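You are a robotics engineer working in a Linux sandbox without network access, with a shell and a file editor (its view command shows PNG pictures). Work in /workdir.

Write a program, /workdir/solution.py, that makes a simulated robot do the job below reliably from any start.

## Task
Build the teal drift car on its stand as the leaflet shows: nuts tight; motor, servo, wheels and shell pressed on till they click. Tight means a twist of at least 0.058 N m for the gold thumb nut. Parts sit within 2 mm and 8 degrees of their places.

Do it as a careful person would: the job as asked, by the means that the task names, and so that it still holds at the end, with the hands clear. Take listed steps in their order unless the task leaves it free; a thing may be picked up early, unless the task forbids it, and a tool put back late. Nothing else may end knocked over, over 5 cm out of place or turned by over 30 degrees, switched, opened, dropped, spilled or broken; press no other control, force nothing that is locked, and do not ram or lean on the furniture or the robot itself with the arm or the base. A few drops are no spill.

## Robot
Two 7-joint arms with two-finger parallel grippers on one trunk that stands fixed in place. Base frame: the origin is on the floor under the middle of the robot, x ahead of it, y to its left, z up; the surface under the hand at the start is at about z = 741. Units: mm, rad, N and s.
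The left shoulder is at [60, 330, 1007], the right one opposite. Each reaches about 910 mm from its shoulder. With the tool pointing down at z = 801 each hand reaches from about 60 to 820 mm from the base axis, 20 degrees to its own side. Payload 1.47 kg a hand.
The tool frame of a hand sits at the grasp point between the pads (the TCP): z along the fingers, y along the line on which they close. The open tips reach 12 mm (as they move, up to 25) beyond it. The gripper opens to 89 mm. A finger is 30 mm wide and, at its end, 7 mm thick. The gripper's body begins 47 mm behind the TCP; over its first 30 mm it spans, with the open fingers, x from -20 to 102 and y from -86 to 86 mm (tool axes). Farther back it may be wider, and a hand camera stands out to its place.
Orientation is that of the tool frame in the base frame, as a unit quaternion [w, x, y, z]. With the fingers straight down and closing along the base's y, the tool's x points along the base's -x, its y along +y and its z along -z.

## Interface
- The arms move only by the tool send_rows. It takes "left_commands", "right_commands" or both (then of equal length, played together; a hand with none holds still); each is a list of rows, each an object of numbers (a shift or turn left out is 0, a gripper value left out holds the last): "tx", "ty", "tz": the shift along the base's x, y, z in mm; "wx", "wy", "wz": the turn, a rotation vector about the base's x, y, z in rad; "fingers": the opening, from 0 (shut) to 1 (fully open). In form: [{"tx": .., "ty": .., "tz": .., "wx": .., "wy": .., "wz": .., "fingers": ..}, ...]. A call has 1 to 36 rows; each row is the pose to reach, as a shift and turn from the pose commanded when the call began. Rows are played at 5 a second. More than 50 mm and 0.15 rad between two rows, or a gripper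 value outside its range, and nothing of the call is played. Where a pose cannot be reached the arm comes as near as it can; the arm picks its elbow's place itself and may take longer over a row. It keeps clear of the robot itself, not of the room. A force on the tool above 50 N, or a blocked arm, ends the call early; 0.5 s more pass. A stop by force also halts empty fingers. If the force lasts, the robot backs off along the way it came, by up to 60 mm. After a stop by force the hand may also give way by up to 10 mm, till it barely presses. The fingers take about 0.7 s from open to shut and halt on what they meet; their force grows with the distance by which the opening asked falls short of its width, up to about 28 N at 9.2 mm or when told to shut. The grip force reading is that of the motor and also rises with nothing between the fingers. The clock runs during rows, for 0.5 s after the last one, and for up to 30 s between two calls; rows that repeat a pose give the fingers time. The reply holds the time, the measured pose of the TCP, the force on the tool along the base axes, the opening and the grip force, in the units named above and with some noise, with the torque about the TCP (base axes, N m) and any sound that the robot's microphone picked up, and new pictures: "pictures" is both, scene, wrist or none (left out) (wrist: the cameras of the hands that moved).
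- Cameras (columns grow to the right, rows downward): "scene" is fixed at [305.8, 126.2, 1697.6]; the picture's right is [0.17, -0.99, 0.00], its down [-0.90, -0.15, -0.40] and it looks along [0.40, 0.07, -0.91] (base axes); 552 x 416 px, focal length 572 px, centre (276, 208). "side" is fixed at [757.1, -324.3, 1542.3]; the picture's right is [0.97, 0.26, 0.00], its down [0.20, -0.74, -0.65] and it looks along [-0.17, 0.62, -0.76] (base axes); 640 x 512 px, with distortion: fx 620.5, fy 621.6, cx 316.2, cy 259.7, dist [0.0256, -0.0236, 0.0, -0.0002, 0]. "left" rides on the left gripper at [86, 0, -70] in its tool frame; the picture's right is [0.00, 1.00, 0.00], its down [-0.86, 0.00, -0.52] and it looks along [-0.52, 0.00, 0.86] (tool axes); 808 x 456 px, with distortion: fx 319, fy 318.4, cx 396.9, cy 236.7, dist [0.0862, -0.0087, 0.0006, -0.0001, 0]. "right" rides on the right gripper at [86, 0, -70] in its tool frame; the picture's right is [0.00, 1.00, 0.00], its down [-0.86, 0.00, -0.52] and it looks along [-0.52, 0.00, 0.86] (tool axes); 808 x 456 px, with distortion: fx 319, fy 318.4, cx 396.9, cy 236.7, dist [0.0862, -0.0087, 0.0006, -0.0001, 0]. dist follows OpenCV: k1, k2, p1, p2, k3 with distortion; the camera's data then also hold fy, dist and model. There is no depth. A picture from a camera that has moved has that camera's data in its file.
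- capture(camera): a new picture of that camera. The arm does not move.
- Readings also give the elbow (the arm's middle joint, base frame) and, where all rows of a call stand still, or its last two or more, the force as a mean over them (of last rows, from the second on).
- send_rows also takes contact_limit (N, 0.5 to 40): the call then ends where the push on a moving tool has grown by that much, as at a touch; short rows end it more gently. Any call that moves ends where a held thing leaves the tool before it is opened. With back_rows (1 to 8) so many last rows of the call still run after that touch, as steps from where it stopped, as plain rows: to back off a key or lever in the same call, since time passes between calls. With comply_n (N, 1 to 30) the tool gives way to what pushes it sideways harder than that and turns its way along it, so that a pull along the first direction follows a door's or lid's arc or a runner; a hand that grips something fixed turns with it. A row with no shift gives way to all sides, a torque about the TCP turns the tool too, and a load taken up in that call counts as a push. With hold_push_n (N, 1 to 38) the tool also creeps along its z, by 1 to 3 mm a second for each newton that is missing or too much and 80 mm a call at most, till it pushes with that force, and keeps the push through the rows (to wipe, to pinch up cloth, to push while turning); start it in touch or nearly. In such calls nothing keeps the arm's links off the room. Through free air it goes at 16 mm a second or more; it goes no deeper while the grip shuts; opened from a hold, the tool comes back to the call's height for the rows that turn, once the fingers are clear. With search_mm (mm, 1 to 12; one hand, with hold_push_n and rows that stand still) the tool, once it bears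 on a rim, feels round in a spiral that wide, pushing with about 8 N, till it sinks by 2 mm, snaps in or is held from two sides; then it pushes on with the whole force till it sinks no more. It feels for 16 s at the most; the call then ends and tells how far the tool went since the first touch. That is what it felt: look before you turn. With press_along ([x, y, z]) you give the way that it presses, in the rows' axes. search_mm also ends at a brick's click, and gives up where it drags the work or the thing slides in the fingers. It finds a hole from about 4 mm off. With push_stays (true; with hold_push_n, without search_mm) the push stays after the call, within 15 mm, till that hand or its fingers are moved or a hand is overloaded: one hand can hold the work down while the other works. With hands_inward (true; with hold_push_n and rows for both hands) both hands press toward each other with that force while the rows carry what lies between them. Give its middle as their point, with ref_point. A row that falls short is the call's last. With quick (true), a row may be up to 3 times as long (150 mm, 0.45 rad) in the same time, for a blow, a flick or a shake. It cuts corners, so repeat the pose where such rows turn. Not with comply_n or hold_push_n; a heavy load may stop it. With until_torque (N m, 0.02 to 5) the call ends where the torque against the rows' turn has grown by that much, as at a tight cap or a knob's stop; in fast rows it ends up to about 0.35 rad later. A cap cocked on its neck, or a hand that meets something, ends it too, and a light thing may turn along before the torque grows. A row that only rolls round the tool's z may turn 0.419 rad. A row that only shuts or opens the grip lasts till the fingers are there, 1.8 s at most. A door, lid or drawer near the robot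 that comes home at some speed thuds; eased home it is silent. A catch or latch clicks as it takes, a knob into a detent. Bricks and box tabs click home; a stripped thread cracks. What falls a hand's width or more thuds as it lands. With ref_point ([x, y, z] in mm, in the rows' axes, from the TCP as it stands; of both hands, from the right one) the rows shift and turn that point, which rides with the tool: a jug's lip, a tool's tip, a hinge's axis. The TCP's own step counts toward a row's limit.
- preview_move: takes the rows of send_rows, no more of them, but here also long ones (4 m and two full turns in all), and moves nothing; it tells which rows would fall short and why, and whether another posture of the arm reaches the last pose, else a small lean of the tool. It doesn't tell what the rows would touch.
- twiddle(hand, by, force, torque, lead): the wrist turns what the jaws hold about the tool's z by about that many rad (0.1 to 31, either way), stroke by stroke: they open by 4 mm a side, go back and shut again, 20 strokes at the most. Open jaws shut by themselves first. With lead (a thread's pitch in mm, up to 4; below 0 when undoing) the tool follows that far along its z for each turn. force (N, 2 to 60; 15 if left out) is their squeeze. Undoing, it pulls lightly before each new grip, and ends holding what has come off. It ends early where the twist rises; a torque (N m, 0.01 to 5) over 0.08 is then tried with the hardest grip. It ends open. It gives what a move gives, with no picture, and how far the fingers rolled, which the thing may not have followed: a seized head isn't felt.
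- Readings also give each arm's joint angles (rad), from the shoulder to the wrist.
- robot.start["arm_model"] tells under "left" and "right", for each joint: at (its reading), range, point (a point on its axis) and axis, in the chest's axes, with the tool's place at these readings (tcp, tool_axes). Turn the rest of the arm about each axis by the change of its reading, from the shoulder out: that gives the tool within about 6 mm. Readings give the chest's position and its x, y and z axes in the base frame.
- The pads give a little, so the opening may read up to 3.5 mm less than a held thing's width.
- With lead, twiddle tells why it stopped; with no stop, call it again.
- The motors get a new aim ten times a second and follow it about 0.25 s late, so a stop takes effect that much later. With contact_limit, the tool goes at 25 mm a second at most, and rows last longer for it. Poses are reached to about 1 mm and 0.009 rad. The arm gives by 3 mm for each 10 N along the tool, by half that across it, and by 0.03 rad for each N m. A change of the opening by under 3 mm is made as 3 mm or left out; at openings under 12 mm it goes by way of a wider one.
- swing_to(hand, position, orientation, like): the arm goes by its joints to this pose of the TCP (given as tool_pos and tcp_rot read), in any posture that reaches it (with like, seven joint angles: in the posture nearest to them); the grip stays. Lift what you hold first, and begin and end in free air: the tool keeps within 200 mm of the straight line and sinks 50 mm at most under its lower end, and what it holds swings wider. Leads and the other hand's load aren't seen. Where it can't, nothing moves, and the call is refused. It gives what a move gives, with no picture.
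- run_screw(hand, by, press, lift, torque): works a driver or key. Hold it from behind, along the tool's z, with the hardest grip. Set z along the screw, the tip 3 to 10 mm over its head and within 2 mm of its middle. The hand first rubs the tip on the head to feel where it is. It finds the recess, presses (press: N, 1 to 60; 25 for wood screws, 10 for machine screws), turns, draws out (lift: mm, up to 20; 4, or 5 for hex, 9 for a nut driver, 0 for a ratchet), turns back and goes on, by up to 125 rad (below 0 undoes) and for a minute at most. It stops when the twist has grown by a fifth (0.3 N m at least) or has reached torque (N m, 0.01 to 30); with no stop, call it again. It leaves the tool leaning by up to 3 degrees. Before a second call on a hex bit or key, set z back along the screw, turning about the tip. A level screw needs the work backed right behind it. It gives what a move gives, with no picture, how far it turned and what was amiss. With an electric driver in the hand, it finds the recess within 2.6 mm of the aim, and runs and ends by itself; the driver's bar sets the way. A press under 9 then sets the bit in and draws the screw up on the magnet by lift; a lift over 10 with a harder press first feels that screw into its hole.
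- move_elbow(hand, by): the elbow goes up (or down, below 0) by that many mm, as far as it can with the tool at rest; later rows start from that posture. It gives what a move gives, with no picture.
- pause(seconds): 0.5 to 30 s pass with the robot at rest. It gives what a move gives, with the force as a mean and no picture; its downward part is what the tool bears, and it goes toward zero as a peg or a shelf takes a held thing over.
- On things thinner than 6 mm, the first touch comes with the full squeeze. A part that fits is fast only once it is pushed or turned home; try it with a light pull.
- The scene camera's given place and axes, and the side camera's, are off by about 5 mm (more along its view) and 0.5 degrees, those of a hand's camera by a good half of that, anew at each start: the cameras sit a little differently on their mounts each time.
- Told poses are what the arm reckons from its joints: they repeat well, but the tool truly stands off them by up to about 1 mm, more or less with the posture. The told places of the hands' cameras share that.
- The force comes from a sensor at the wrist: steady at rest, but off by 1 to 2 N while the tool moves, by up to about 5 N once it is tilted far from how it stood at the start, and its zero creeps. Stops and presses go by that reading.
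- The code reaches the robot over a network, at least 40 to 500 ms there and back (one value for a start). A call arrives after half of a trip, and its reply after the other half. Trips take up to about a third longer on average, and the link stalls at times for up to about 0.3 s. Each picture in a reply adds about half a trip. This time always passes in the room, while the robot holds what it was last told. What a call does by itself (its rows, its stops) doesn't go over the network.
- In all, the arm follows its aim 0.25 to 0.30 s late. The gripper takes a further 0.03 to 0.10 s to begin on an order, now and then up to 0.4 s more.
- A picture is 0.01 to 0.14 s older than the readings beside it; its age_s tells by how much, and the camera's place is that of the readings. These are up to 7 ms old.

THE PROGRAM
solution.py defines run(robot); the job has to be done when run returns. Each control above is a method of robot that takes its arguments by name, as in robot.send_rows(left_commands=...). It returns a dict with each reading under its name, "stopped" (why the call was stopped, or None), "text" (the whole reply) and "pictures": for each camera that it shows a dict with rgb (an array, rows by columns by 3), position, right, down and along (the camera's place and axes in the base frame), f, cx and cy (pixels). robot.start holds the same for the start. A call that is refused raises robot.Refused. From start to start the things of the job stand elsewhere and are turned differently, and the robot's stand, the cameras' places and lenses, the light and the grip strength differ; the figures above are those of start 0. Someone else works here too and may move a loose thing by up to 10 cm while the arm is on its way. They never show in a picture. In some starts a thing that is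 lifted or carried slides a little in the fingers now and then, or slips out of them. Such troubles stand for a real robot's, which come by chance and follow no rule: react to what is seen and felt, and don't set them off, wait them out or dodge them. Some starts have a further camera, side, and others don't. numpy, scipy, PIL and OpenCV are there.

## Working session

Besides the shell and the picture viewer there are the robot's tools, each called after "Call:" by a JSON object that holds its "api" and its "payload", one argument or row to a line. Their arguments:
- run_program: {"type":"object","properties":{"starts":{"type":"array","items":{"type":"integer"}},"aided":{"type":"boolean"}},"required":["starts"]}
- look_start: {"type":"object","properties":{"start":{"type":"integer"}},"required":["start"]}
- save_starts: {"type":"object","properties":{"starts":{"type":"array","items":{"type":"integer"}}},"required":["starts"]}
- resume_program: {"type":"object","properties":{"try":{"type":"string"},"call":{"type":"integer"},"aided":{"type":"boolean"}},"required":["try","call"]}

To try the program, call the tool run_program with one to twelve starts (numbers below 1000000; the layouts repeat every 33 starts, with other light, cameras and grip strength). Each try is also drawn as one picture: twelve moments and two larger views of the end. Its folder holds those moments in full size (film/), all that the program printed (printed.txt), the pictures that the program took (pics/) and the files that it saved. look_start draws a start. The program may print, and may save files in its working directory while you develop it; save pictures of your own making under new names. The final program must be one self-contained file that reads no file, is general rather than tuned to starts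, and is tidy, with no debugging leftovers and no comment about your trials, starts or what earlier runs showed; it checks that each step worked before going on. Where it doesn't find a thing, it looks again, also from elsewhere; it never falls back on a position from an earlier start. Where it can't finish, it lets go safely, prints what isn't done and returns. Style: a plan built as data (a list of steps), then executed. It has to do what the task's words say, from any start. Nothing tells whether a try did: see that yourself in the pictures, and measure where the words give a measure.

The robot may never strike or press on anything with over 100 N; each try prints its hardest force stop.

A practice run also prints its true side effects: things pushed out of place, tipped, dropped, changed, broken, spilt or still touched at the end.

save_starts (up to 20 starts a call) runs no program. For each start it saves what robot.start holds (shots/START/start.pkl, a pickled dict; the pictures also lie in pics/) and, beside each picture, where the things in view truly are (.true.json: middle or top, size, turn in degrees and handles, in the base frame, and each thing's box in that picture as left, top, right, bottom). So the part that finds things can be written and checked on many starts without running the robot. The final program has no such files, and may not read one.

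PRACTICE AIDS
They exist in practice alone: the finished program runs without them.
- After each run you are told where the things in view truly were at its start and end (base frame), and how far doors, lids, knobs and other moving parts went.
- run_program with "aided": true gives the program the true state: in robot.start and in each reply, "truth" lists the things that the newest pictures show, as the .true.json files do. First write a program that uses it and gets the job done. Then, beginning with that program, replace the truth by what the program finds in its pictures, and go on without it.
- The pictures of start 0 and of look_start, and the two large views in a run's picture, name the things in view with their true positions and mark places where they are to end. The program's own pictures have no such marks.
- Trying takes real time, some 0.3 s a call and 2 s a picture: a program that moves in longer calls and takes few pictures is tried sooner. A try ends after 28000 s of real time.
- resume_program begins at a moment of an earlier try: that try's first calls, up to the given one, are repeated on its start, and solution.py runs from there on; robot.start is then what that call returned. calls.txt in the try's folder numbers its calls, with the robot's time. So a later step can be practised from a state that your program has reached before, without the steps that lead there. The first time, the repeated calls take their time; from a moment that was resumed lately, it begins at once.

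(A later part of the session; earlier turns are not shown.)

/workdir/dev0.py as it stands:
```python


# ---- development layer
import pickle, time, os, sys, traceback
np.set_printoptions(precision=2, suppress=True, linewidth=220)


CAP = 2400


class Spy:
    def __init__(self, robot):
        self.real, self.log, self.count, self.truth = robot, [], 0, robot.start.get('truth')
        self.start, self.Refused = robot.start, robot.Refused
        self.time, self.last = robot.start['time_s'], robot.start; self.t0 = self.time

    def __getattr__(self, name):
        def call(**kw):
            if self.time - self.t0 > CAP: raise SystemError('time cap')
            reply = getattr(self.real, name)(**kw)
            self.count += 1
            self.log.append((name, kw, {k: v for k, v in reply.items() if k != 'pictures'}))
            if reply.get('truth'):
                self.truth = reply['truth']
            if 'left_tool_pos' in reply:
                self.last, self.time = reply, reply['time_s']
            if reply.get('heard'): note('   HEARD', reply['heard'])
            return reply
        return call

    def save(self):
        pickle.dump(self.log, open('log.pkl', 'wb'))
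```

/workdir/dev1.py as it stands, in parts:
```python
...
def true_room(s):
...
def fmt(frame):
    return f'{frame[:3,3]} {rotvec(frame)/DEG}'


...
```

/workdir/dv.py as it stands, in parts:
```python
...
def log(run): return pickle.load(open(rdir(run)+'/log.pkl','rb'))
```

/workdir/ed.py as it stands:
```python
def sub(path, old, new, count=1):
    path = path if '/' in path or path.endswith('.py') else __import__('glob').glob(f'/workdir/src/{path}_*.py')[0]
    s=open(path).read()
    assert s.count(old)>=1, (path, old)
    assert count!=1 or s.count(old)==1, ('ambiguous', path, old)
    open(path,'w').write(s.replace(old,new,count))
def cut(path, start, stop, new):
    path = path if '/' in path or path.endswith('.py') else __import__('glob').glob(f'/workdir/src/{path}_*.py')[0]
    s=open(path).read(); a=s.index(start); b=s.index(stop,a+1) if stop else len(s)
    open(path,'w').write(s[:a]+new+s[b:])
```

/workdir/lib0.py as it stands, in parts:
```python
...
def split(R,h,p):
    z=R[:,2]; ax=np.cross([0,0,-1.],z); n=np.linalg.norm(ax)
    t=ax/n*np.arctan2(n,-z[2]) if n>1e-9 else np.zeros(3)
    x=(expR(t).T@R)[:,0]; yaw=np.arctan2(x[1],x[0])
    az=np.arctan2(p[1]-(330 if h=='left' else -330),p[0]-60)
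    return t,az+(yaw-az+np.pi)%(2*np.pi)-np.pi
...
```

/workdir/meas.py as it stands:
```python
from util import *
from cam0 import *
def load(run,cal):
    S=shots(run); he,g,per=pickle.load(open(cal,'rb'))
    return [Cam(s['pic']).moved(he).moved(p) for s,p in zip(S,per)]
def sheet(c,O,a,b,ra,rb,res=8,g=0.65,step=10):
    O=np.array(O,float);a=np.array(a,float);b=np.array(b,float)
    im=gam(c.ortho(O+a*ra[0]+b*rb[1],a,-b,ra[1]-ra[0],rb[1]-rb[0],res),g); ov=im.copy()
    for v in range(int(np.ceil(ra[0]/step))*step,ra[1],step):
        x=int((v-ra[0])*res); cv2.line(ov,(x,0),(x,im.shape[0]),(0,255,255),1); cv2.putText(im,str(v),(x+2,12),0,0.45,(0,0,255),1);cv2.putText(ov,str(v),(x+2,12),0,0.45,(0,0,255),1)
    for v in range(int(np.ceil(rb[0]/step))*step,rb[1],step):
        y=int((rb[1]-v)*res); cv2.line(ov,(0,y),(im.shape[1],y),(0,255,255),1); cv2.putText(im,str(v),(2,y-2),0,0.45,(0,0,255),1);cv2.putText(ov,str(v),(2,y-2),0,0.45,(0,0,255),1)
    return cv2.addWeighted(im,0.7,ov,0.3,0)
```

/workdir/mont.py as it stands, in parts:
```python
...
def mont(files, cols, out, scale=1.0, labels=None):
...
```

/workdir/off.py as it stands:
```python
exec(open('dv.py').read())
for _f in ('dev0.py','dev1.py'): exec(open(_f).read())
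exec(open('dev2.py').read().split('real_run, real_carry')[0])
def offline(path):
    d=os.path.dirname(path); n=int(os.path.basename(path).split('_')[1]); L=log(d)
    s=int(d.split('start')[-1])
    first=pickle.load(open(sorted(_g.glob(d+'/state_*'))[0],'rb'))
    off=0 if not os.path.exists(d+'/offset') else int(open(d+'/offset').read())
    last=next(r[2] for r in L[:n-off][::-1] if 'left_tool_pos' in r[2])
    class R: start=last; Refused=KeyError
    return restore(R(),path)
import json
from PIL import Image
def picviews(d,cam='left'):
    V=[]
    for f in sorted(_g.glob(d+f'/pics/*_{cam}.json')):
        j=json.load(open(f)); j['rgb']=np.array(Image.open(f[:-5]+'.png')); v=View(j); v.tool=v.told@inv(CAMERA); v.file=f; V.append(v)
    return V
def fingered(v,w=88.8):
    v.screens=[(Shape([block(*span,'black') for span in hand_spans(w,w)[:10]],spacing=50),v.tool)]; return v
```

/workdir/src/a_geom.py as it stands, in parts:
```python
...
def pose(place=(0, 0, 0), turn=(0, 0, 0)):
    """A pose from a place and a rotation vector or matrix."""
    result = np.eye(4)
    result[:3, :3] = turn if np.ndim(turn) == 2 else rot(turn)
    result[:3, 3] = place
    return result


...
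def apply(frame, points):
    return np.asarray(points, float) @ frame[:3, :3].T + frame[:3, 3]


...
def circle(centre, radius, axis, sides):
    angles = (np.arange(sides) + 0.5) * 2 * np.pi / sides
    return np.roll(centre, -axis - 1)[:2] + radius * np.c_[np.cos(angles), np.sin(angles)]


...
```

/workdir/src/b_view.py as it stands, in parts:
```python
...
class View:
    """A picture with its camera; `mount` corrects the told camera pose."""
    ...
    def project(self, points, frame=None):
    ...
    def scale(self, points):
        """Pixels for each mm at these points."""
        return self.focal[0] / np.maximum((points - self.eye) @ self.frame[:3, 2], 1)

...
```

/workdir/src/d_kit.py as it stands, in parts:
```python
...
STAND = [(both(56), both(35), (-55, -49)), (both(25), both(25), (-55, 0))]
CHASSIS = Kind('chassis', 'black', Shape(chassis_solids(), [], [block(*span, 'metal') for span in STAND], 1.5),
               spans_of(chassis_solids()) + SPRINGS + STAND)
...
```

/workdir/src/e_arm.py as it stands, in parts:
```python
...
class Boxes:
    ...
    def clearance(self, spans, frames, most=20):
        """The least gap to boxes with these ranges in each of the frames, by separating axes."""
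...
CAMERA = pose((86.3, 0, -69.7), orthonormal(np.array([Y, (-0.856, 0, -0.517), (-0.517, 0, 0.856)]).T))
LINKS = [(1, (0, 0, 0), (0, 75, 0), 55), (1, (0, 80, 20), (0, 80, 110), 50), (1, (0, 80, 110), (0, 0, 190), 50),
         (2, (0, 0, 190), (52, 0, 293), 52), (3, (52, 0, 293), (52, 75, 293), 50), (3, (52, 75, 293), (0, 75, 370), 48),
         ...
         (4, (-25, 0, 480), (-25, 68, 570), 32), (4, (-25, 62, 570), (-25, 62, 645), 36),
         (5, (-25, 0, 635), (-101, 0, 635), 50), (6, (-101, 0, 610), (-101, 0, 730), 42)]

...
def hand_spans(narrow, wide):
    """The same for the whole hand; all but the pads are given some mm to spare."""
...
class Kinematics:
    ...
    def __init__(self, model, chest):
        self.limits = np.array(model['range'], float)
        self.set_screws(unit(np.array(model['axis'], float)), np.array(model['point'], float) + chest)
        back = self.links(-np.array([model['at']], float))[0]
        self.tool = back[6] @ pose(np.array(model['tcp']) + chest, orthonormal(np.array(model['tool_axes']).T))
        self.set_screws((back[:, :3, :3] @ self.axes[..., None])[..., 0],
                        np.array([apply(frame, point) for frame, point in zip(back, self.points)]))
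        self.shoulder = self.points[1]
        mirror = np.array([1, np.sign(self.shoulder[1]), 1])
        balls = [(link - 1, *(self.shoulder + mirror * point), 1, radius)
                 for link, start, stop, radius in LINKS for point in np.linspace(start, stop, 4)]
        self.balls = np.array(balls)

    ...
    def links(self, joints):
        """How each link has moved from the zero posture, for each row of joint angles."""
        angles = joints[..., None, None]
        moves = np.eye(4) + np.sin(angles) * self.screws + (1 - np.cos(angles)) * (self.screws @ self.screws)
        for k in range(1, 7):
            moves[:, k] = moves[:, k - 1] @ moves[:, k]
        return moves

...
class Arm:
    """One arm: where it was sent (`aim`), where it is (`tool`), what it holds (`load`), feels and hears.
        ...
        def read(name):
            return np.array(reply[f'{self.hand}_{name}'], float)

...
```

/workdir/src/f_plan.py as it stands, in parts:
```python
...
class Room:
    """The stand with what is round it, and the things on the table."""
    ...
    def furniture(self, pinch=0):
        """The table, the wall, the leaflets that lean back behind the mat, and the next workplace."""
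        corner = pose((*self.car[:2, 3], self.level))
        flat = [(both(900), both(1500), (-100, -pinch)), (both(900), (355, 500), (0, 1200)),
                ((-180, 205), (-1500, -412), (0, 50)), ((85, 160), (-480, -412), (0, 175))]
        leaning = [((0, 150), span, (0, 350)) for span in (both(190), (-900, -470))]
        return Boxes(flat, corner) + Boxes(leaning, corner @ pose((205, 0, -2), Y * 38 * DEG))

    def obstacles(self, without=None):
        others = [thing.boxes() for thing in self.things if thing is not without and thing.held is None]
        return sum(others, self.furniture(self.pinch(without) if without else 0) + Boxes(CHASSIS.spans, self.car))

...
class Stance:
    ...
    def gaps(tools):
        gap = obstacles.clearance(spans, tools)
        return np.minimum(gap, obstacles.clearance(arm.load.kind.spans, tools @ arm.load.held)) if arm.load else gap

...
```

```bash
cd /workdir && grep -E 'take|TROUBLE|reloc|stock|==' runs/023_start23/notes.txt | cut -c1-330 | head -30
```

```text
[0 0s] == press the motor in
[14 24s] stock shell(566,-125,761) top d(738,-39,753) rest(738,-39,747) rack(600,227,745) wheel(579,220,758) wheel(621,233,758) rack(601,30,746) wheel(580,24,758) wheel(622,36,758) batte(523,361,746) bumpe(733,100,746) speed(690,373,747) servo(787,94,748) motor(733,197,749) nut(710,243,747) nut(753,-88,747)
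[14 24s]  relocating to [475.   195.72 739.02] [ 0.  0. 60.] 3.05 None
[14 24s]  take motor left at [733.27 196.76 748.9 ] cost 1.5 axis 0 off -10 depth 4.5 tilt 0 open +12
[35 70s]  take motor left at [475.29 195.63 746.92] cost 1.8 axis 0 off -3 depth 3.0 tilt 0 open +12
[69 122s] == press the servo in
[69 122s]  relocating to [505.   105.72 741.02] [  0.   0. 180.] 4.07 None
[69 122s]  take servo left at [787.05  94.41 747.99] cost 2.6 axis 1 off -5 depth 1.0 tilt 20 open +12
[90 159s]  take servo left at [504.9  105.29 748.16] cost 2.4 axis 0 off 9 depth 1.0 tilt 0 open +12
[123 208s] == set the speed controller in
[123 208s]  take speed controller left at [689.67 373.17 746.53] cost 2.7 axis 0 off -0 depth 0.0 tilt 0 open +12
[147 241s] == set the battery in
[147 241s]  take battery left at [522.62 361.05 746.35] cost 2.7 axis 0 off -0 depth 0.0 tilt 0 open +12
[173 280s] == set the bumper on its pins
[173 280s] TROUBLE the bumper cannot be taken
[186 302s] stock shell(566,-125,761) top d(738,-39,753) rest(738,-39,746) rack(600,227,745) wheel(579,220,757) wheel(621,233,758) rack(601,30,745) wheel(580,23,758) wheel(622,36,758) bumpe(733,100,746) nut(710,243,747) nut(753,-89,747)
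[186 302s] TROUBLE the bumper cannot be taken
[199 335s] stock shell(566,-125,761) top d(738,-39,753) rest(738,-39,747) rack(600,227,745) wheel(579,220,757) wheel(621,233,758) rack(601,30,745) wheel(580,24,758) wheel(623,36,758) bumpe(733,100,746) nut(710,242,747) nut(753,-88,747)
[199 335s] TROUBLE the bumper cannot be taken
[212 367s] stock shell(567,-125,761) top d(738,-39,753) rest(738,-39,747) rack(600,227,746) wheel(579,220,758) wheel(621,233,758) rack(601,30,746) wheel(580,24,758) wheel(622,36,758) bumpe(733,100,746) nut(710,243,747) nut(753,-88,747)
[212 367s] TROUBLE the bumper cannot be taken
[225 400s] stock shell(566,-125,761) top d(738,-39,753) rest(738,-39,747) rack(600,226,745) wheel(579,220,758) wheel(621,233,758) rack(601,30,746) wheel(580,23,758) wheel(622,36,758) bumpe(733,100,746) nut(711,242,747) nut(753,-88,747)
[225 400s] TROUBLE the bumper cannot be taken
[238 432s] stock shell(566,-125,761) top d(738,-39,753) rest(738,-39,747) rack(600,227,745) wheel(579,220,758) wheel(621,233,758) rack(601,30,746) wheel(580,23,758) wheel(622,36,758) bumpe(733,100,746) nut(710,243,747) nut(753,-88,747)
[238 432s] TROUBLE the bumper cannot be taken
[251 462s] stock shell(566,-125,761) top d(738,-39,753) rest(738,-39,746) rack(600,227,745) wheel(579,220,758) wheel(621,233,758) rack(601,30,745) wheel(580,23,757) wheel(622,36,758) bumpe(733,100,746) nut(711,242,747) nut(753,-89,747)
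[251 462s] TROUBLE the bumper cannot be taken
[264 494s] stock shell(566,-125,761) top d(738,-39,753) rest(738,-39,747) rack(600,227,745) wheel(579,220,757) wheel(621,233,757) rack(601,30,745) wheel(580,24,758) wheel(622,36,758) bumpe(733,100,746) nut(710,242,747) nut(753,-88,747)
[264 494s] TROUBLE the bumper cannot be taken
```

```bash
cd /workdir && cat > /tmp/r1.py <<'E'
exec(open('off.py').read())
job,k=offline('runs/023_start44/state_0004_route.pkl')
hand,goal,joints=pickle.load(open('runs/023_start44/goal_0004.pkl','rb'))
arm=job.left if hand=='left' else job.right
print(hand, fmt(arm.tool), arm.joints, fmt(goal), joints, job.room.car[:3,3])
f=job.room.furniture()
print(arm.model.gaps(np.array([arm.joints,joints]),f).min(1))
print(arm.model.gaps(np.array([arm.joints,joints]),f).round())
print(job.room.obstacles().clearance(hand_spans(88,88),np.array([arm.tool,goal]),200))
for r in log('runs/023_start44')[:5]: print(r[0],r[1],r[2].get('left_tool_pos'),r[2].get('left_joint angles'))
E
OMP_NUM_THREADS=1 python /tmp/r1.py; head -5 runs/022_start11/notes.txt | cut -c1-200
```

```text
left [479.24 252.47 911.59] [175.36  -0.18  40.11] [-0.49 -0.39  0.76  2.68  0.45  0.33 -0.1 ] [658.31 242.66 917.72] [173.4   0.   48.3] [ 0.55  0.25 -0.4   2.14  0.    0.24  0.18] [656.15 112.66 797.  ]
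[16.45 18.65]
[[ 83.  61.  39.  16.  17.  17.  17.  17.  17.  41.  64.  88. 120. 118. 117. 116. 156. 132. 109.  85.  87.  87.  86.  86.  86. 108. 131. 154. 184. 183. 183. 182. 195. 173. 151. 128. 130. 129. 128. 128. 172. 170. 167.
  165. 173. 173. 173. 173.]
 [ 83.  61.  40.  19.  19.  19.  19.  19.  19.  42.  65.  88. 110. 123. 136. 149. 132. 108.  83.  58.  60.  61.  62.  63.  63.  88. 113. 138. 156. 157. 158. 159. 172. 151. 130. 109. 111. 112. 113. 115. 161. 166. 170.
  175. 183. 183. 183. 183.]]
[118.96  78.85]
capture {'camera': 'scene'} None None
swing_to {'hand': 'right', 'position': [400.0, -400.0, 1000.0], 'orientation': [0.0, 1.0, 0.0, 0.0], 'like': [-0.20280363858464362, -0.43810664311290975, 0.0, 2.3679535860150507, -2.562474690333064e-05, 1.2117256823077802, -0.2029664170619244]} [404.9, 224.3, 1065.7] [0.3, -0.401, -0.002, 2.15, -0.002, 1.393, -2.843]
swing_to {'hand': 'left', 'position': [478.85747816156396, 252.6588142604321, 911.653704779467], 'orientation': [0.0, 0.9746818049513862, 0.0, 0.22359646485735843], 'like': [-0.5224667454959452, -0.4029167235289847, 0.8, 2.6812646679710093, 0.48201620862568934, 0.34220913546328247, -0.12340505165673893]} [479.2, 252.4, 911.5] [-0.489, -0.391, 0.763, 2.684, 0.447, 0.333, -0.101]
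capture {'camera': 'left'} None None
swing_to {'hand': 'left', 'position': [399.9594277831515, 262.59123777101047, 999.9080042620193], 'orientation': [0.0, 1.0, 0.0, 0.0], 'like': [-0.8096674360254361, -0.6825583649698771, 0.8, 2.342656993947361, 0.4831751410974578, 1.3427421581440075, -0.2537589051722058]} [400.3, 263.1, 999.9] [-0.752, -0.653, 0.761, 2.351, 0.45, 1.318, -0.222]
[0 0s] == press the motor in
[14 23s] calibrated left [ 1.3   1.73  2.77  0.21 -0.62 -0.03] 742.07 1267 6
[14 23s] car [655.55 124.94 797.32] [-0.01 -0.03 -0.01] 0.75
[14 23s] stock shell(615,-95,762) top d(783,9,754) rest(783,9,748) rack(597,298,746) wheel(617,288,759) wheel(577,308,759) rack(604,54,746) wheel(623,42,759) wheel(586,66,758) batte(600,371,747) bumpe
[14 23s]  relocating to [520.   179.94 742.07] [ -0.  -0. -90.] 5.25 5.06
```

```bash
cd /workdir && cat armfit.py; grep -n "def frames" -A12 lib0.py
```

```text
from meas import *
AX={'left':-1,'right':1}
def frames(h,q):
    s=AX[h]; A=np.array([[0,0,s],[0,1,0],[0,0,s],[0,1,0],[0,0,s],[0,1,0],[0,0,s]],float)
    P=np.array([[0,0,0],[0,0,0],[0,0,293],[52.5,0,293],[-25,0,635.5],[-25,0,635.5],[-101,0,732.5]],float)
    R=np.eye(3);t=np.array([60,-330*s,1007.]);F=[]
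    for a,p,v in zip(A,P,q):
        o=R@p+t; R=R@expR(a*v); t=o-R@p; F.append((R,t))
    return F
# link, a, b, radius  (zero pose, left arm)
CAPS=[(1,(0,0,0),(0,60,0),60),(1,(0,70,20),(0,0,190),50),(2,(0,0,190),(52,0,293),50),(2,(52,-60,293),(52,60,293),48),(3,(52,0,293),(-25,0,430),48),(4,(-25,0,430),(-25,75,570),38),(4,(-25,75,570),(-25,70,635),38),(5,(-25,0,635),(-101,0,635),45),(5,(-101,0,610),(-101,0,730),42)]
def draw(c,h,q,im,sc,caps=CAPS):
    F=frames(h,q)
    for k,a,b,r in caps:
        m=np.array([1,-AX[h],1]); R,t=F[k]
        pts=[]
        for P in (R@(a*m)+t,R@(b*m)+t):
            d=P-c.c; d/=np.linalg.norm(d); u=np.cross(d,[.3,.1,1]);u/=np.linalg.norm(u);v=np.cross(d,u); an=np.linspace(0,6.28,24)[:,None]
            pts.append(c.proj(P+r*(u*np.cos(an)+v*np.sin(an))))
        cv2.polylines(im,[cv2.convexHull((np.vstack(pts)*sc).astype(np.int32))],True,[(0,0,255),(0,160,0),(255,0,0),(0,200,255),(255,0,255)][k-1],1,cv2.LINE_AA)
if __name__=='__main__':
    S=shots(7); ims=[]
    for i in (0,1,4,5,6,7):
        s=S[i]; c=Cam(s['pic']); im=cv2.resize(bgr(s),None,fx=1.1,fy=1.1)
        for h in AX: draw(c,h,s[h+'_joint angles'],im,1.1)
        ims.append(im[:520,:640])
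    mont(ims,3,'v/m.png')
```

```bash
cd /workdir && grep -n -B3 -A2 'forearm' runs/023_start36/notes.txt | cut -c1-200; cat > /tmp/r2.py <<'E'
exec(open('off.py').read())
import glob
class R: start=pickle.load(open('shots/9/start.pkl','rb'))
arm=Arm(R,'left'); m=arm.model
Q=[[-0.086,0.382,-0.031,1.812,0.012,0.932,-1.328],[0.07,0.527,-0.283,1.646,0.627,1.164,1.063],[-0.272,0.646,0.607,1.525,-0.408,1.089,1.279]]
room=Room(pose((655.5,125,797)))
def both_models(Q,room):
    old=m.balls.copy(); g0=m.gaps(np.array(Q),room.furniture())
    m.balls[:-4,0]+=1; g1=m.gaps(np.array(Q),room.furniture()); m.balls=old
    return g0,g1
g0,g1=both_models(Q,room); print(g0.min(1),g0.argmin(1)//4,g1.min(1),g1.argmin(1)//4)
for d in sorted(glob.glob('runs/02[0-3]_*')):
    if not os.path.exists(d+'/log.pkl'): continue
    s=int(d.split('start')[-1]); room=true_room(s); L=log(d)
    rows=[r[2] for r in L if 'left_joint angles' in r[2]]
    if not rows: continue
    g0,g1=both_models([r['left_joint angles'] for r in rows],room)
    g0=g0[:,12:];g1=g1[:,12:]
    hits=[(k,r['stopped'][:60],g0[k].min().round(),g1[k].min().round(),g1[k].argmin()//4+3) for k,r in enumerate(rows) if r.get('stopped') and 'outside' in r['stopped']]
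    print(d,g0.min().round(),g1.min().round(),g1.min(0).argmin()//4+3,hits)
E
OMP_NUM_THREADS=1 python /tmp/r2.py
```

```text
30-[54 110s]   near [-0.38 -0.11  0.01 -0.    0.    0.42] 0.93
31-[54 110s]   shows 0.75
32-[55 113s]   down [-0.15  0.18 -0.32  0.02  0.22  0.47] [-0.3  0.1 -0.4] None
33:[59 121s] TROUBLE stopped in row 5 (left hand): the arm was blocked (forearm on something outside)
34-[65 130s]   held [-0.15 -0.18 -0.09] [-0.03  0.11  0.01] 0.65 22.80
35-[65 130s]   car [-0.12 -0.29 -0.14 -0.08 -0.11  1.46] 0.73
--
76-[133 244s]   near [-0.21 -0.56 -0.01  0.   -0.    0.23] 0.65
77-[133 244s]   shows 0.62
78-[134 246s]   down [-0.01  0.38 -0.32  0.26 -0.03  0.22] [ 0.3  0.  -0.2] None
79:[138 254s] TROUBLE stopped in row 7 (left hand): the arm was blocked (forearm on something outside)
80-[143 262s]   held [-0.13 -0.22  0.6 ] [ 0.11  0.24 -0.37] 0.60 42.80
81-[143 262s]   car [ 0.09 -0.39  0.07 -0.12 -0.1   1.55] 0.73
[ -2.32 -24.6  -26.33] [9 9 5] [ -2.27 -13.79   3.63] [9 9 4]
runs/020_start10 3.0 15.0 4 []
runs/020_start2 18.0 18.0 9 []
runs/020_start3 -1.0 12.0 4 []
runs/020_start4 -14.0 9.0 4 []
runs/020_start7 23.0 28.0 10 []
runs/020_start9 -12.0 12.0 4 []
runs/021_start2 85.0 98.0 4 []
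runs/022_start0 22.0 22.0 9 []
runs/022_start10 3.0 15.0 4 []
runs/022_start11 -12.0 9.0 4 []
runs/022_start24 40.0 40.0 4 []
runs/022_start3 -1.0 12.0 4 []
runs/022_start4 -14.0 9.0 4 []
runs/022_start6 -15.0 7.0 4 []
runs/022_start7 5.0 23.0 4 []
runs/023_start13 -13.0 10.0 4 []
runs/023_start14 -13.0 8.0 4 []
runs/023_start17 -17.0 9.0 4 []
runs/023_start19 -13.0 8.0 4 []
runs/023_start23 -7.0 9.0 4 []
runs/023_start35 21.0 20.0 9 []
runs/023_start36 -13.0 8.0 4 [(43, 'stopped in row 5 (left hand): the arm was blocked (forearm o', np.float64(10.0), np.float64(11.0), np.int64(5)), (108, 'stopped in row 7 (left hand): the arm was blocked (forearm o', np.float64(0.0), np.float64(10.0), np.int64(4))]
runs/023_start37 14.0 38.0 4 []
runs/023_start43 -15.0 8.0 4 []
runs/023_start44 -12.0 9.0 4 []
runs/023_start57 15.0 22.0 4 []
```

```bash
cd /workdir && python - <<'E'
from ed import *
sub('e',"(link - 1, *(self.shoulder","(link, *(self.shoulder")
sub('e',"(6, (-101, 0, 610)","(5, (-101, 0, 610)")
E
cat > /tmp/r3.py <<'E'
exec(open('off.py').read())
ims=[]
for s in (0,4,6,9,13,19):
    st=pickle.load(open(f'shots/{s}/start.pkl','rb'))
    class R: start=st
    for cam in ('scene',):
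        if cam not in st['pictures']: continue
        v=View(st['pictures'][cam]); im=cv2.resize(v.rgb[:,:,::-1].copy(),None,fx=1.2,fy=1.2)
        for h in ('left','right'):
            a=Arm(R,h); m=a.model
            c=(m.links(a.joints[None])[:, m.balls[:,0].astype(int),:3]@m.balls[:,1:5,None])[0,:,:,0]
            for p,r in zip(c,m.balls[:,5]):
                if (p-v.eye)@v.frame[:3,2]>50: cv2.circle(im,tuple((v.project(p)*1.2).astype(int)),int(r*v.scale(p)*1.2),(0,0,255),1)
        ims.append(im)
mont(ims,3,'v/m.png')
E
python /tmp/r3.py
```

```text
(no output)
```

View /workdir/v/m.png

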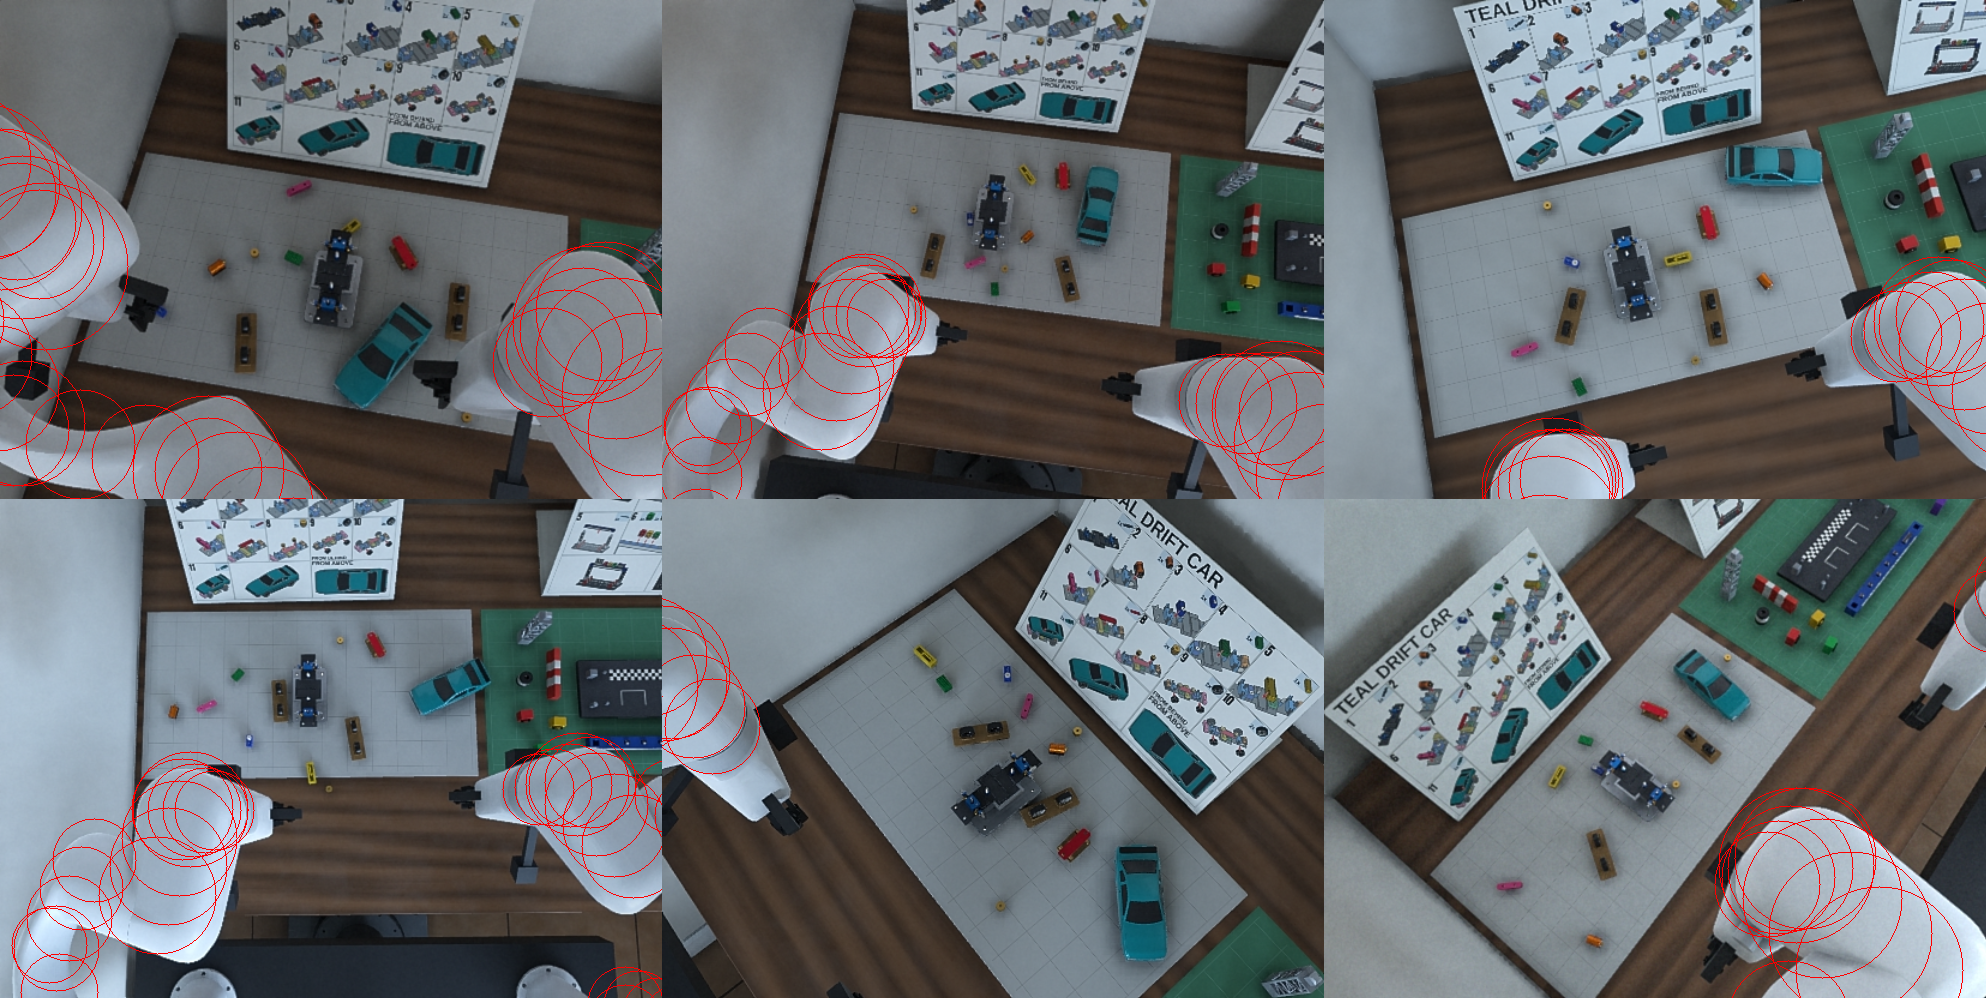

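```bash
cd /workdir && python - <<'E'
from ed import *
sub('e',"(0, 75, 0), 55), (1, (0, 80, 20), (0, 80, 110), 50), (1, (0, 80, 110), (0, 0, 190), 50)","(0, 75, 0), 45), (1, (0, 70, 20), (0, 70, 110), 45), (1, (0, 70, 110), (0, 0, 190), 50)")
E
export OMP_NUM_THREADS=1; (python sim.py $(seq 0 2 32) > /tmp/s0.txt 2>&1 &) ; python sim.py $(seq 1 2 31) > /tmp/s1.txt 2>&1; sleep 20; cat /tmp/s0.txt /tmp/s1.txt | sort -k2 -n | cut -c1-420
```

```text
start 0 [656. 175.] | speed [696. 243.] reloc l1.3(ax1 o-0 d2.0 t0) -> [565. -85.] 2.9 1s | batte [754. 169.] reloc l3.3(ax1 o5 d-1.0 t0) -> [430. 200.] 4.9 4s [13s]
start 1 [655. 125.] | bumpe take l4.4(ax0 o9 d0.0 t10) 4s | nut [800. 168.] reloc l1.7(ax0 o-0 d2.0 t10) -> [685. 300.] 2.5 3s [15s]
start 2 [655. 175.]  [9s]
start 3 [655. 125.] | nut [761. 159.] reloc l1.4(ax0 o-10 d4.5 t0) -> [685. 240.] 1.9 3s | nut [793. 112.] reloc l2.1(ax0 o-0 d2.0 t10) -> [685. 240.] 2.9 3s [15s]
start 4 [655. 125.] | servo [649. 169.] reloc l2.9(ax0 o10 d1.0 t0) -> [ 505. -135.] 4.0 3s | speed [519. 103.] reloc l1.3(ax1 o-0 d2.0 t0) -> [ 505. -135.] 2.3 1s | bumpe [566. 147.] reloc l3.0(ax1 o5 d0.0 t0) -> [460. 150.] 4.1 5s [16s]
start 5 [706. 175.] | motor [754. 230.] reloc l1.4(ax1 o5 d3.0 t0) -> [625. -10.] 2.3 2s | speed [659. 481.] reloc l2.9(ax0 o0 d0.0 t10) -> [625. -10.] 4.4 2s | bumpe [796. 214.] reloc l4.4(ax1 o15 d-1.6 t10) -> [610. -25.] 6.0 5s | nut [896. 296.] reloc l3.7(ax0 o10 d2.0 t40) -> [685. 350.] 5.8 5s [23s]
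start 6 [655. 125.] | batte [672.  47.] reloc l1.7(ax1 o-0 d2.0 t0) -> [565. -90.] 2.2 1s | nut [805. 231.] reloc l1.6(ax0 o-0 d2.0 t10) -> [685. 300.] 2.3 3s | shell [ 785. -140.] reloc r3.2(ax1 o-0 d7.0 t11) -> [ 430. -135.] 5.1 3s [15s]
start 7 [655. 125.]  [11s]
start 8 [656. 125.] | bumpe [617.  64.] reloc l1.7(ax1 o-0 d2.0 t0) -> [550.  15.] 2.0 2s | nut [743. 128.] reloc l2.6(ax0 o5 d1.0 t0) -> [580.  15.] 3.1 14s [24s]
start 9 [655. 125.] | nut [772.  61.] reloc l1.9(ax0 o-0 d2.0 t10) -> [685. 285.] 2.8 5s [14s]
start 10 [655. 125.] | servo [558. 120.] reloc l1.6(ax1 o-0 d3.0 t0) -> [505. 120.] 1.8 2s | speed take l4.6(ax0 o9 d0.0 t0) 3s | bumpe [726.  45.] reloc l2.5(ax1 o-0 d0.0 t10) -> [520. -15.] 3.4 3s | nut [755. 105.] reloc l1.7(ax0 o10 d3.0 t10) -> [685. 240.] 2.4 6s [23s]
start 11 [655. 125.] | motor [782. -94.] reloc l2.1(ax0 o10 d4.5 t40) -> [520. 180.] 5.1 2s | speed [758.  61.] reloc l2.1(ax1 o-0 d0.0 t10) -> [505. 165.] 3.1 3s | nut [ 721. -175.] reloc r2.1(ax0 o-0 d4.5 t0) -> [ 505. -105.] 2.9 5s [19s]
start 12 [705. 225.] | motor [851. -13.] reloc l3.3(ax0 o10 d4.5 t50) -> [580.  40.] 6.2 3s | servo [854. 232.] reloc l2.9(ax0 o-0 d-1.0 t20) -> [580.  40.] 4.4 2s | batte [629. 184.] reloc l1.7(ax1 o-0 d2.0 t0) -> [565.  40.] 2.2 1s | nut [803. 311.] reloc l1.6(ax0 o-0 d2.0 t10) -> [565.  55.] 2.8 4s [18s]
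start 13 [655. 125.] | nut [819. 128.] reloc l2.0(ax0 o10 d3.0 t20) -> [595.   0.] 3.3 7s | shell [ 710. -125.] reloc r1.5(ax1 o-0 d13.0 t0) -> [ 550. -105.] 1.9 4s [21s]
start 14 [655. 125.] | servo [800.  99.] reloc l2.5(ax0 o-10 d2.0 t20) -> [580. -75.] 3.9 3s | nut [777. 217.] reloc l1.6(ax0 o-10 d4.5 t0) -> [505. 180.] 2.5 4s | nut [677. -98.] reloc l1.6(ax0 o-0 d2.0 t10) -> [580. -75.] 2.2 4s | shell [ 756. -134.] reloc r2.2(ax1 o-0 d10.0 t4) -> [ 430. -135.] 4.1 5s [26s]
start 15 [656. 125.] | servo [812. 123.] reloc l2.6(ax1 o5 d1.0 t20) -> [505. 120.] 4.1 3s | speed [743. 428.] reloc l2.9(ax1 o0 d0.0 t10) -> [685. 300.] 4.2 2s | nut [726. -11.] reloc l1.6(ax0 o-0 d2.0 t10) -> [520. -15.] 2.4 6s | nut [752.  34.] reloc l1.6(ax0 o-0 d2.0 t10) -> [520.   0.] 2.5 4s | wheel [664. -61.] reloc r1.6(ax0 o-0 d4.5 t0) -> [520. -75.] 2.0 4s [29s]
start 16 [656. 175.]  [11s]
start 17 [655. 125.] | servo [570. 138.] reloc l2.9(ax0 o10 d0.0 t10) -> [565. 300.] 3.8 4s | batte [658. 193.] reloc l3.8(ax1 o25 d2.0 t0) -> [685. 255.] 4.1 4s | bumpe [781. -41.] reloc l3.8(ax0 o10 d1.0 t40) -> [685. 255.] 6.4 5s | nut [787. -96.] reloc r3.6(ax0 o-0 d2.0 t10) -> [505. 120.] 5.3 11s | nut [767. 169.] reloc l1.6(ax0 o-10 d4.5 t0) -> [685. 240.] 2.0 3s [36s]
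start 18 [655. 175.] | servo [644. 252.] reloc l1.5(ax1 o-0 d1.0 t0) -> [475. 305.] 2.7 1s | bumpe [720. -40.] reloc l2.7(ax1 o0 d0.0 t10) -> [520. 260.] 4.0 3s [15s]
start 19 [655. 125.] | servo **FAIL the servo cannot be taken [735. 142. 749.] 3s | speed [791. 112.] reloc l2.9(ax1 o5 d-0.0 t20) -> [520. 195.] 4.3 2s | nut [ 685. -194.] reloc r2.1(ax0 o-0 d4.5 t0) -> [ 505. -135.] 2.8 6s [21s]
start 20 [656. 125.] | servo [787. 311.] reloc l1.8(ax1 o0 d1.0 t10) -> [ 505. -135.] 3.5 3s | nut [725. 154.] reloc l3.5(ax0 o10 d0.0 t0) -> [595. 240.] 3.9 17s [29s]
start 21 [655. 125.] | motor [794. 398.] reloc l3.0(ax1 o0 d0.0 t10) -> [ 550. -105.] 4.7 3s | batte [589. 413.] reloc l3.1(ax1 o-0 d0.0 t10) -> [ 535. -105.] 4.7 4s | bumpe [809. 178.] reloc l2.9(ax1 o-0 d0.0 t10) -> [ 535. -105.] 4.3 3s | nut [655. -80.] reloc l1.4(ax0 o-10 d4.5 t0) -> [ 550. -105.] 1.9 4s | shell **FAIL the shell cannot be taken [547. 160. 762.] 3s [25s]
start 22 [655. 125.] | bumpe [735.  64.] reloc l2.5(ax1 o-0 d0.0 t10) -> [550. 270.] 3.5 3s [13s]
start 23 [655. 125.] | motor [734. 196.] reloc l1.2(ax1 o-0 d2.0 t0) -> [520.  90.] 2.9 1s | servo [787.  94.] reloc l2.6(ax1 o5 d1.0 t20) -> [505. 105.] 4.0 2s | bumpe **FAIL the bumper cannot be taken [733. 100. 747.] 5s | nut [753. -89.] reloc r3.1(ax0 o0 d2.0 t10) -> [505.  90.] 4.2 8s [26s]
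start 24 [655. 125.] | batte [592. 155.] reloc l4.1(ax1 o25 d2.0 t0) -> [520.  45.] 4.5 5s [14s]
start 25 [706. 225.] | servo [625. 232.] reloc l2.9(ax0 o10 d0.0 t10) -> [565. 160.] 3.6 5s | speed [682. 163.] reloc l2.7(ax0 o5 d0.0 t10) -> [565. 160.] 3.4 3s | batte [763. 296.] reloc l1.7(ax1 o-0 d2.0 t0) -> [565. 145.] 2.4 1s | shell [780. -46.] reloc r3.4(ax1 o-0 d7.0 t20) -> [475. -35.] 5.5 4s [22s]
start 26 [656. 125.] | motor [722. -67.] reloc l1.1(ax0 o10 d4.5 t20) -> [520. -45.] 2.3 1s | nut [790. -98.] reloc r3.7(ax0 o-0 d2.0 t10) -> [535. -45.] 4.7 8s [20s]
start 27 [655. 125.] | servo [798. 276.] reloc l1.8(ax1 o0 d1.0 t10) -> [580. 300.] 3.1 2s [11s]
start 28 [656. 125.] | motor [678. 436.] reloc l3.5(ax1 o5 d0.0 t10) -> [520. 210.] 4.7 2s | nut [797. -31.] reloc l2.5(ax0 o10 d3.0 t30) -> [505. 150.] 4.4 11s | nut [800.  13.] reloc l2.5(ax0 o10 d3.0 t30) -> [505. 150.] 4.3 9s [32s]
start 29 [655. 125.] | servo [816. 159.] reloc l2.7(ax0 o-5 d1.0 t20) -> [520.  60.] 4.2 3s | nut [733. -79.] reloc l2.1(ax0 o10 d3.0 t20) -> [565. -75.] 3.2 8s | shell [ 783. -163.] reloc r2.0(ax1 o-0 d10.0 t10) -> [ 430. -135.] 3.9 5s [27s]
start 30 [656. 125.] | nut [699. -83.] reloc l1.9(ax0 o-0 d2.0 t10) -> [ 535. -105.] 2.6 5s [15s]
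start 31 [655. 175.] | servo [792. 158.] reloc l2.8(ax0 o-0 d-1.0 t10) -> [475.  95.] 4.6 3s [13s]
start 32 [655. 125.] | bumpe [742. 411.] reloc l2.8(ax1 o0 d0.0 t10) -> [685. 300.] 3.5 3s | nut [808.  -2.] reloc l2.5(ax0 o10 d3.0 t30) -> [580. -75.] 4.1 10s [24s]
```

```bash
cd /workdir && cat > /tmp/top.py <<'E'
exec(open('off.py').read())
def draw_room(room, centre=None, half=150, sc=2.2, hands=(), extra=()):
    c=room.car[:3,3] if centre is None else np.array(centre,float)
    n=int(2*half*sc); im=np.full((n,n,3),235,np.uint8)
    def px(P): P=np.asarray(P); return np.stack([(c[1]-P[...,1]+half)*sc,(c[0]-P[...,0]+half)*sc],-1)
    def boxes(spans,frame,col,fill=True):
        for s in sorted(spans,key=lambda s:max(s[2])):
            P=apply(frame,np.array(list(itertools.product(*s)),float)); h=cv2.convexHull(px(P).astype(np.int32))
            if fill: cv2.fillConvexPoly(im,h,col)
            cv2.polylines(im,[h],True,(0,0,0) if fill else col,1,cv2.LINE_AA)
    COL=dict(red=(0,0,220),orange=(0,120,255),gold=(0,190,220),tan=(120,170,200),yellow=(0,230,230),green=(60,160,0),teal=(160,160,0),blue=(220,60,0),pink=(180,100,255),black=(80,80,80))
    for t in room.things:
        if not t.seat: boxes(t.kind.spans,t.frame,COL[t.kind.colour])
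    boxes(STAND,room.car,(200,200,200)); boxes([s for s in CHASSIS.spans if s not in STAND],room.car,(110,110,110))
    for t in room.things:
        if t.seat: boxes(t.kind.spans,t.frame,COL[t.kind.colour])
    for spans,T in hands: boxes(spans,T,(0,0,255),False)
    for spans,T in extra: boxes(spans,T,(255,0,0),False)
    return im
if __name__=='__main__':
    mont([draw_room(true_room(s)) for s in (19,21,23)],3,'v/m.png')
E
python /tmp/top.py
```

```text
(no output)
```

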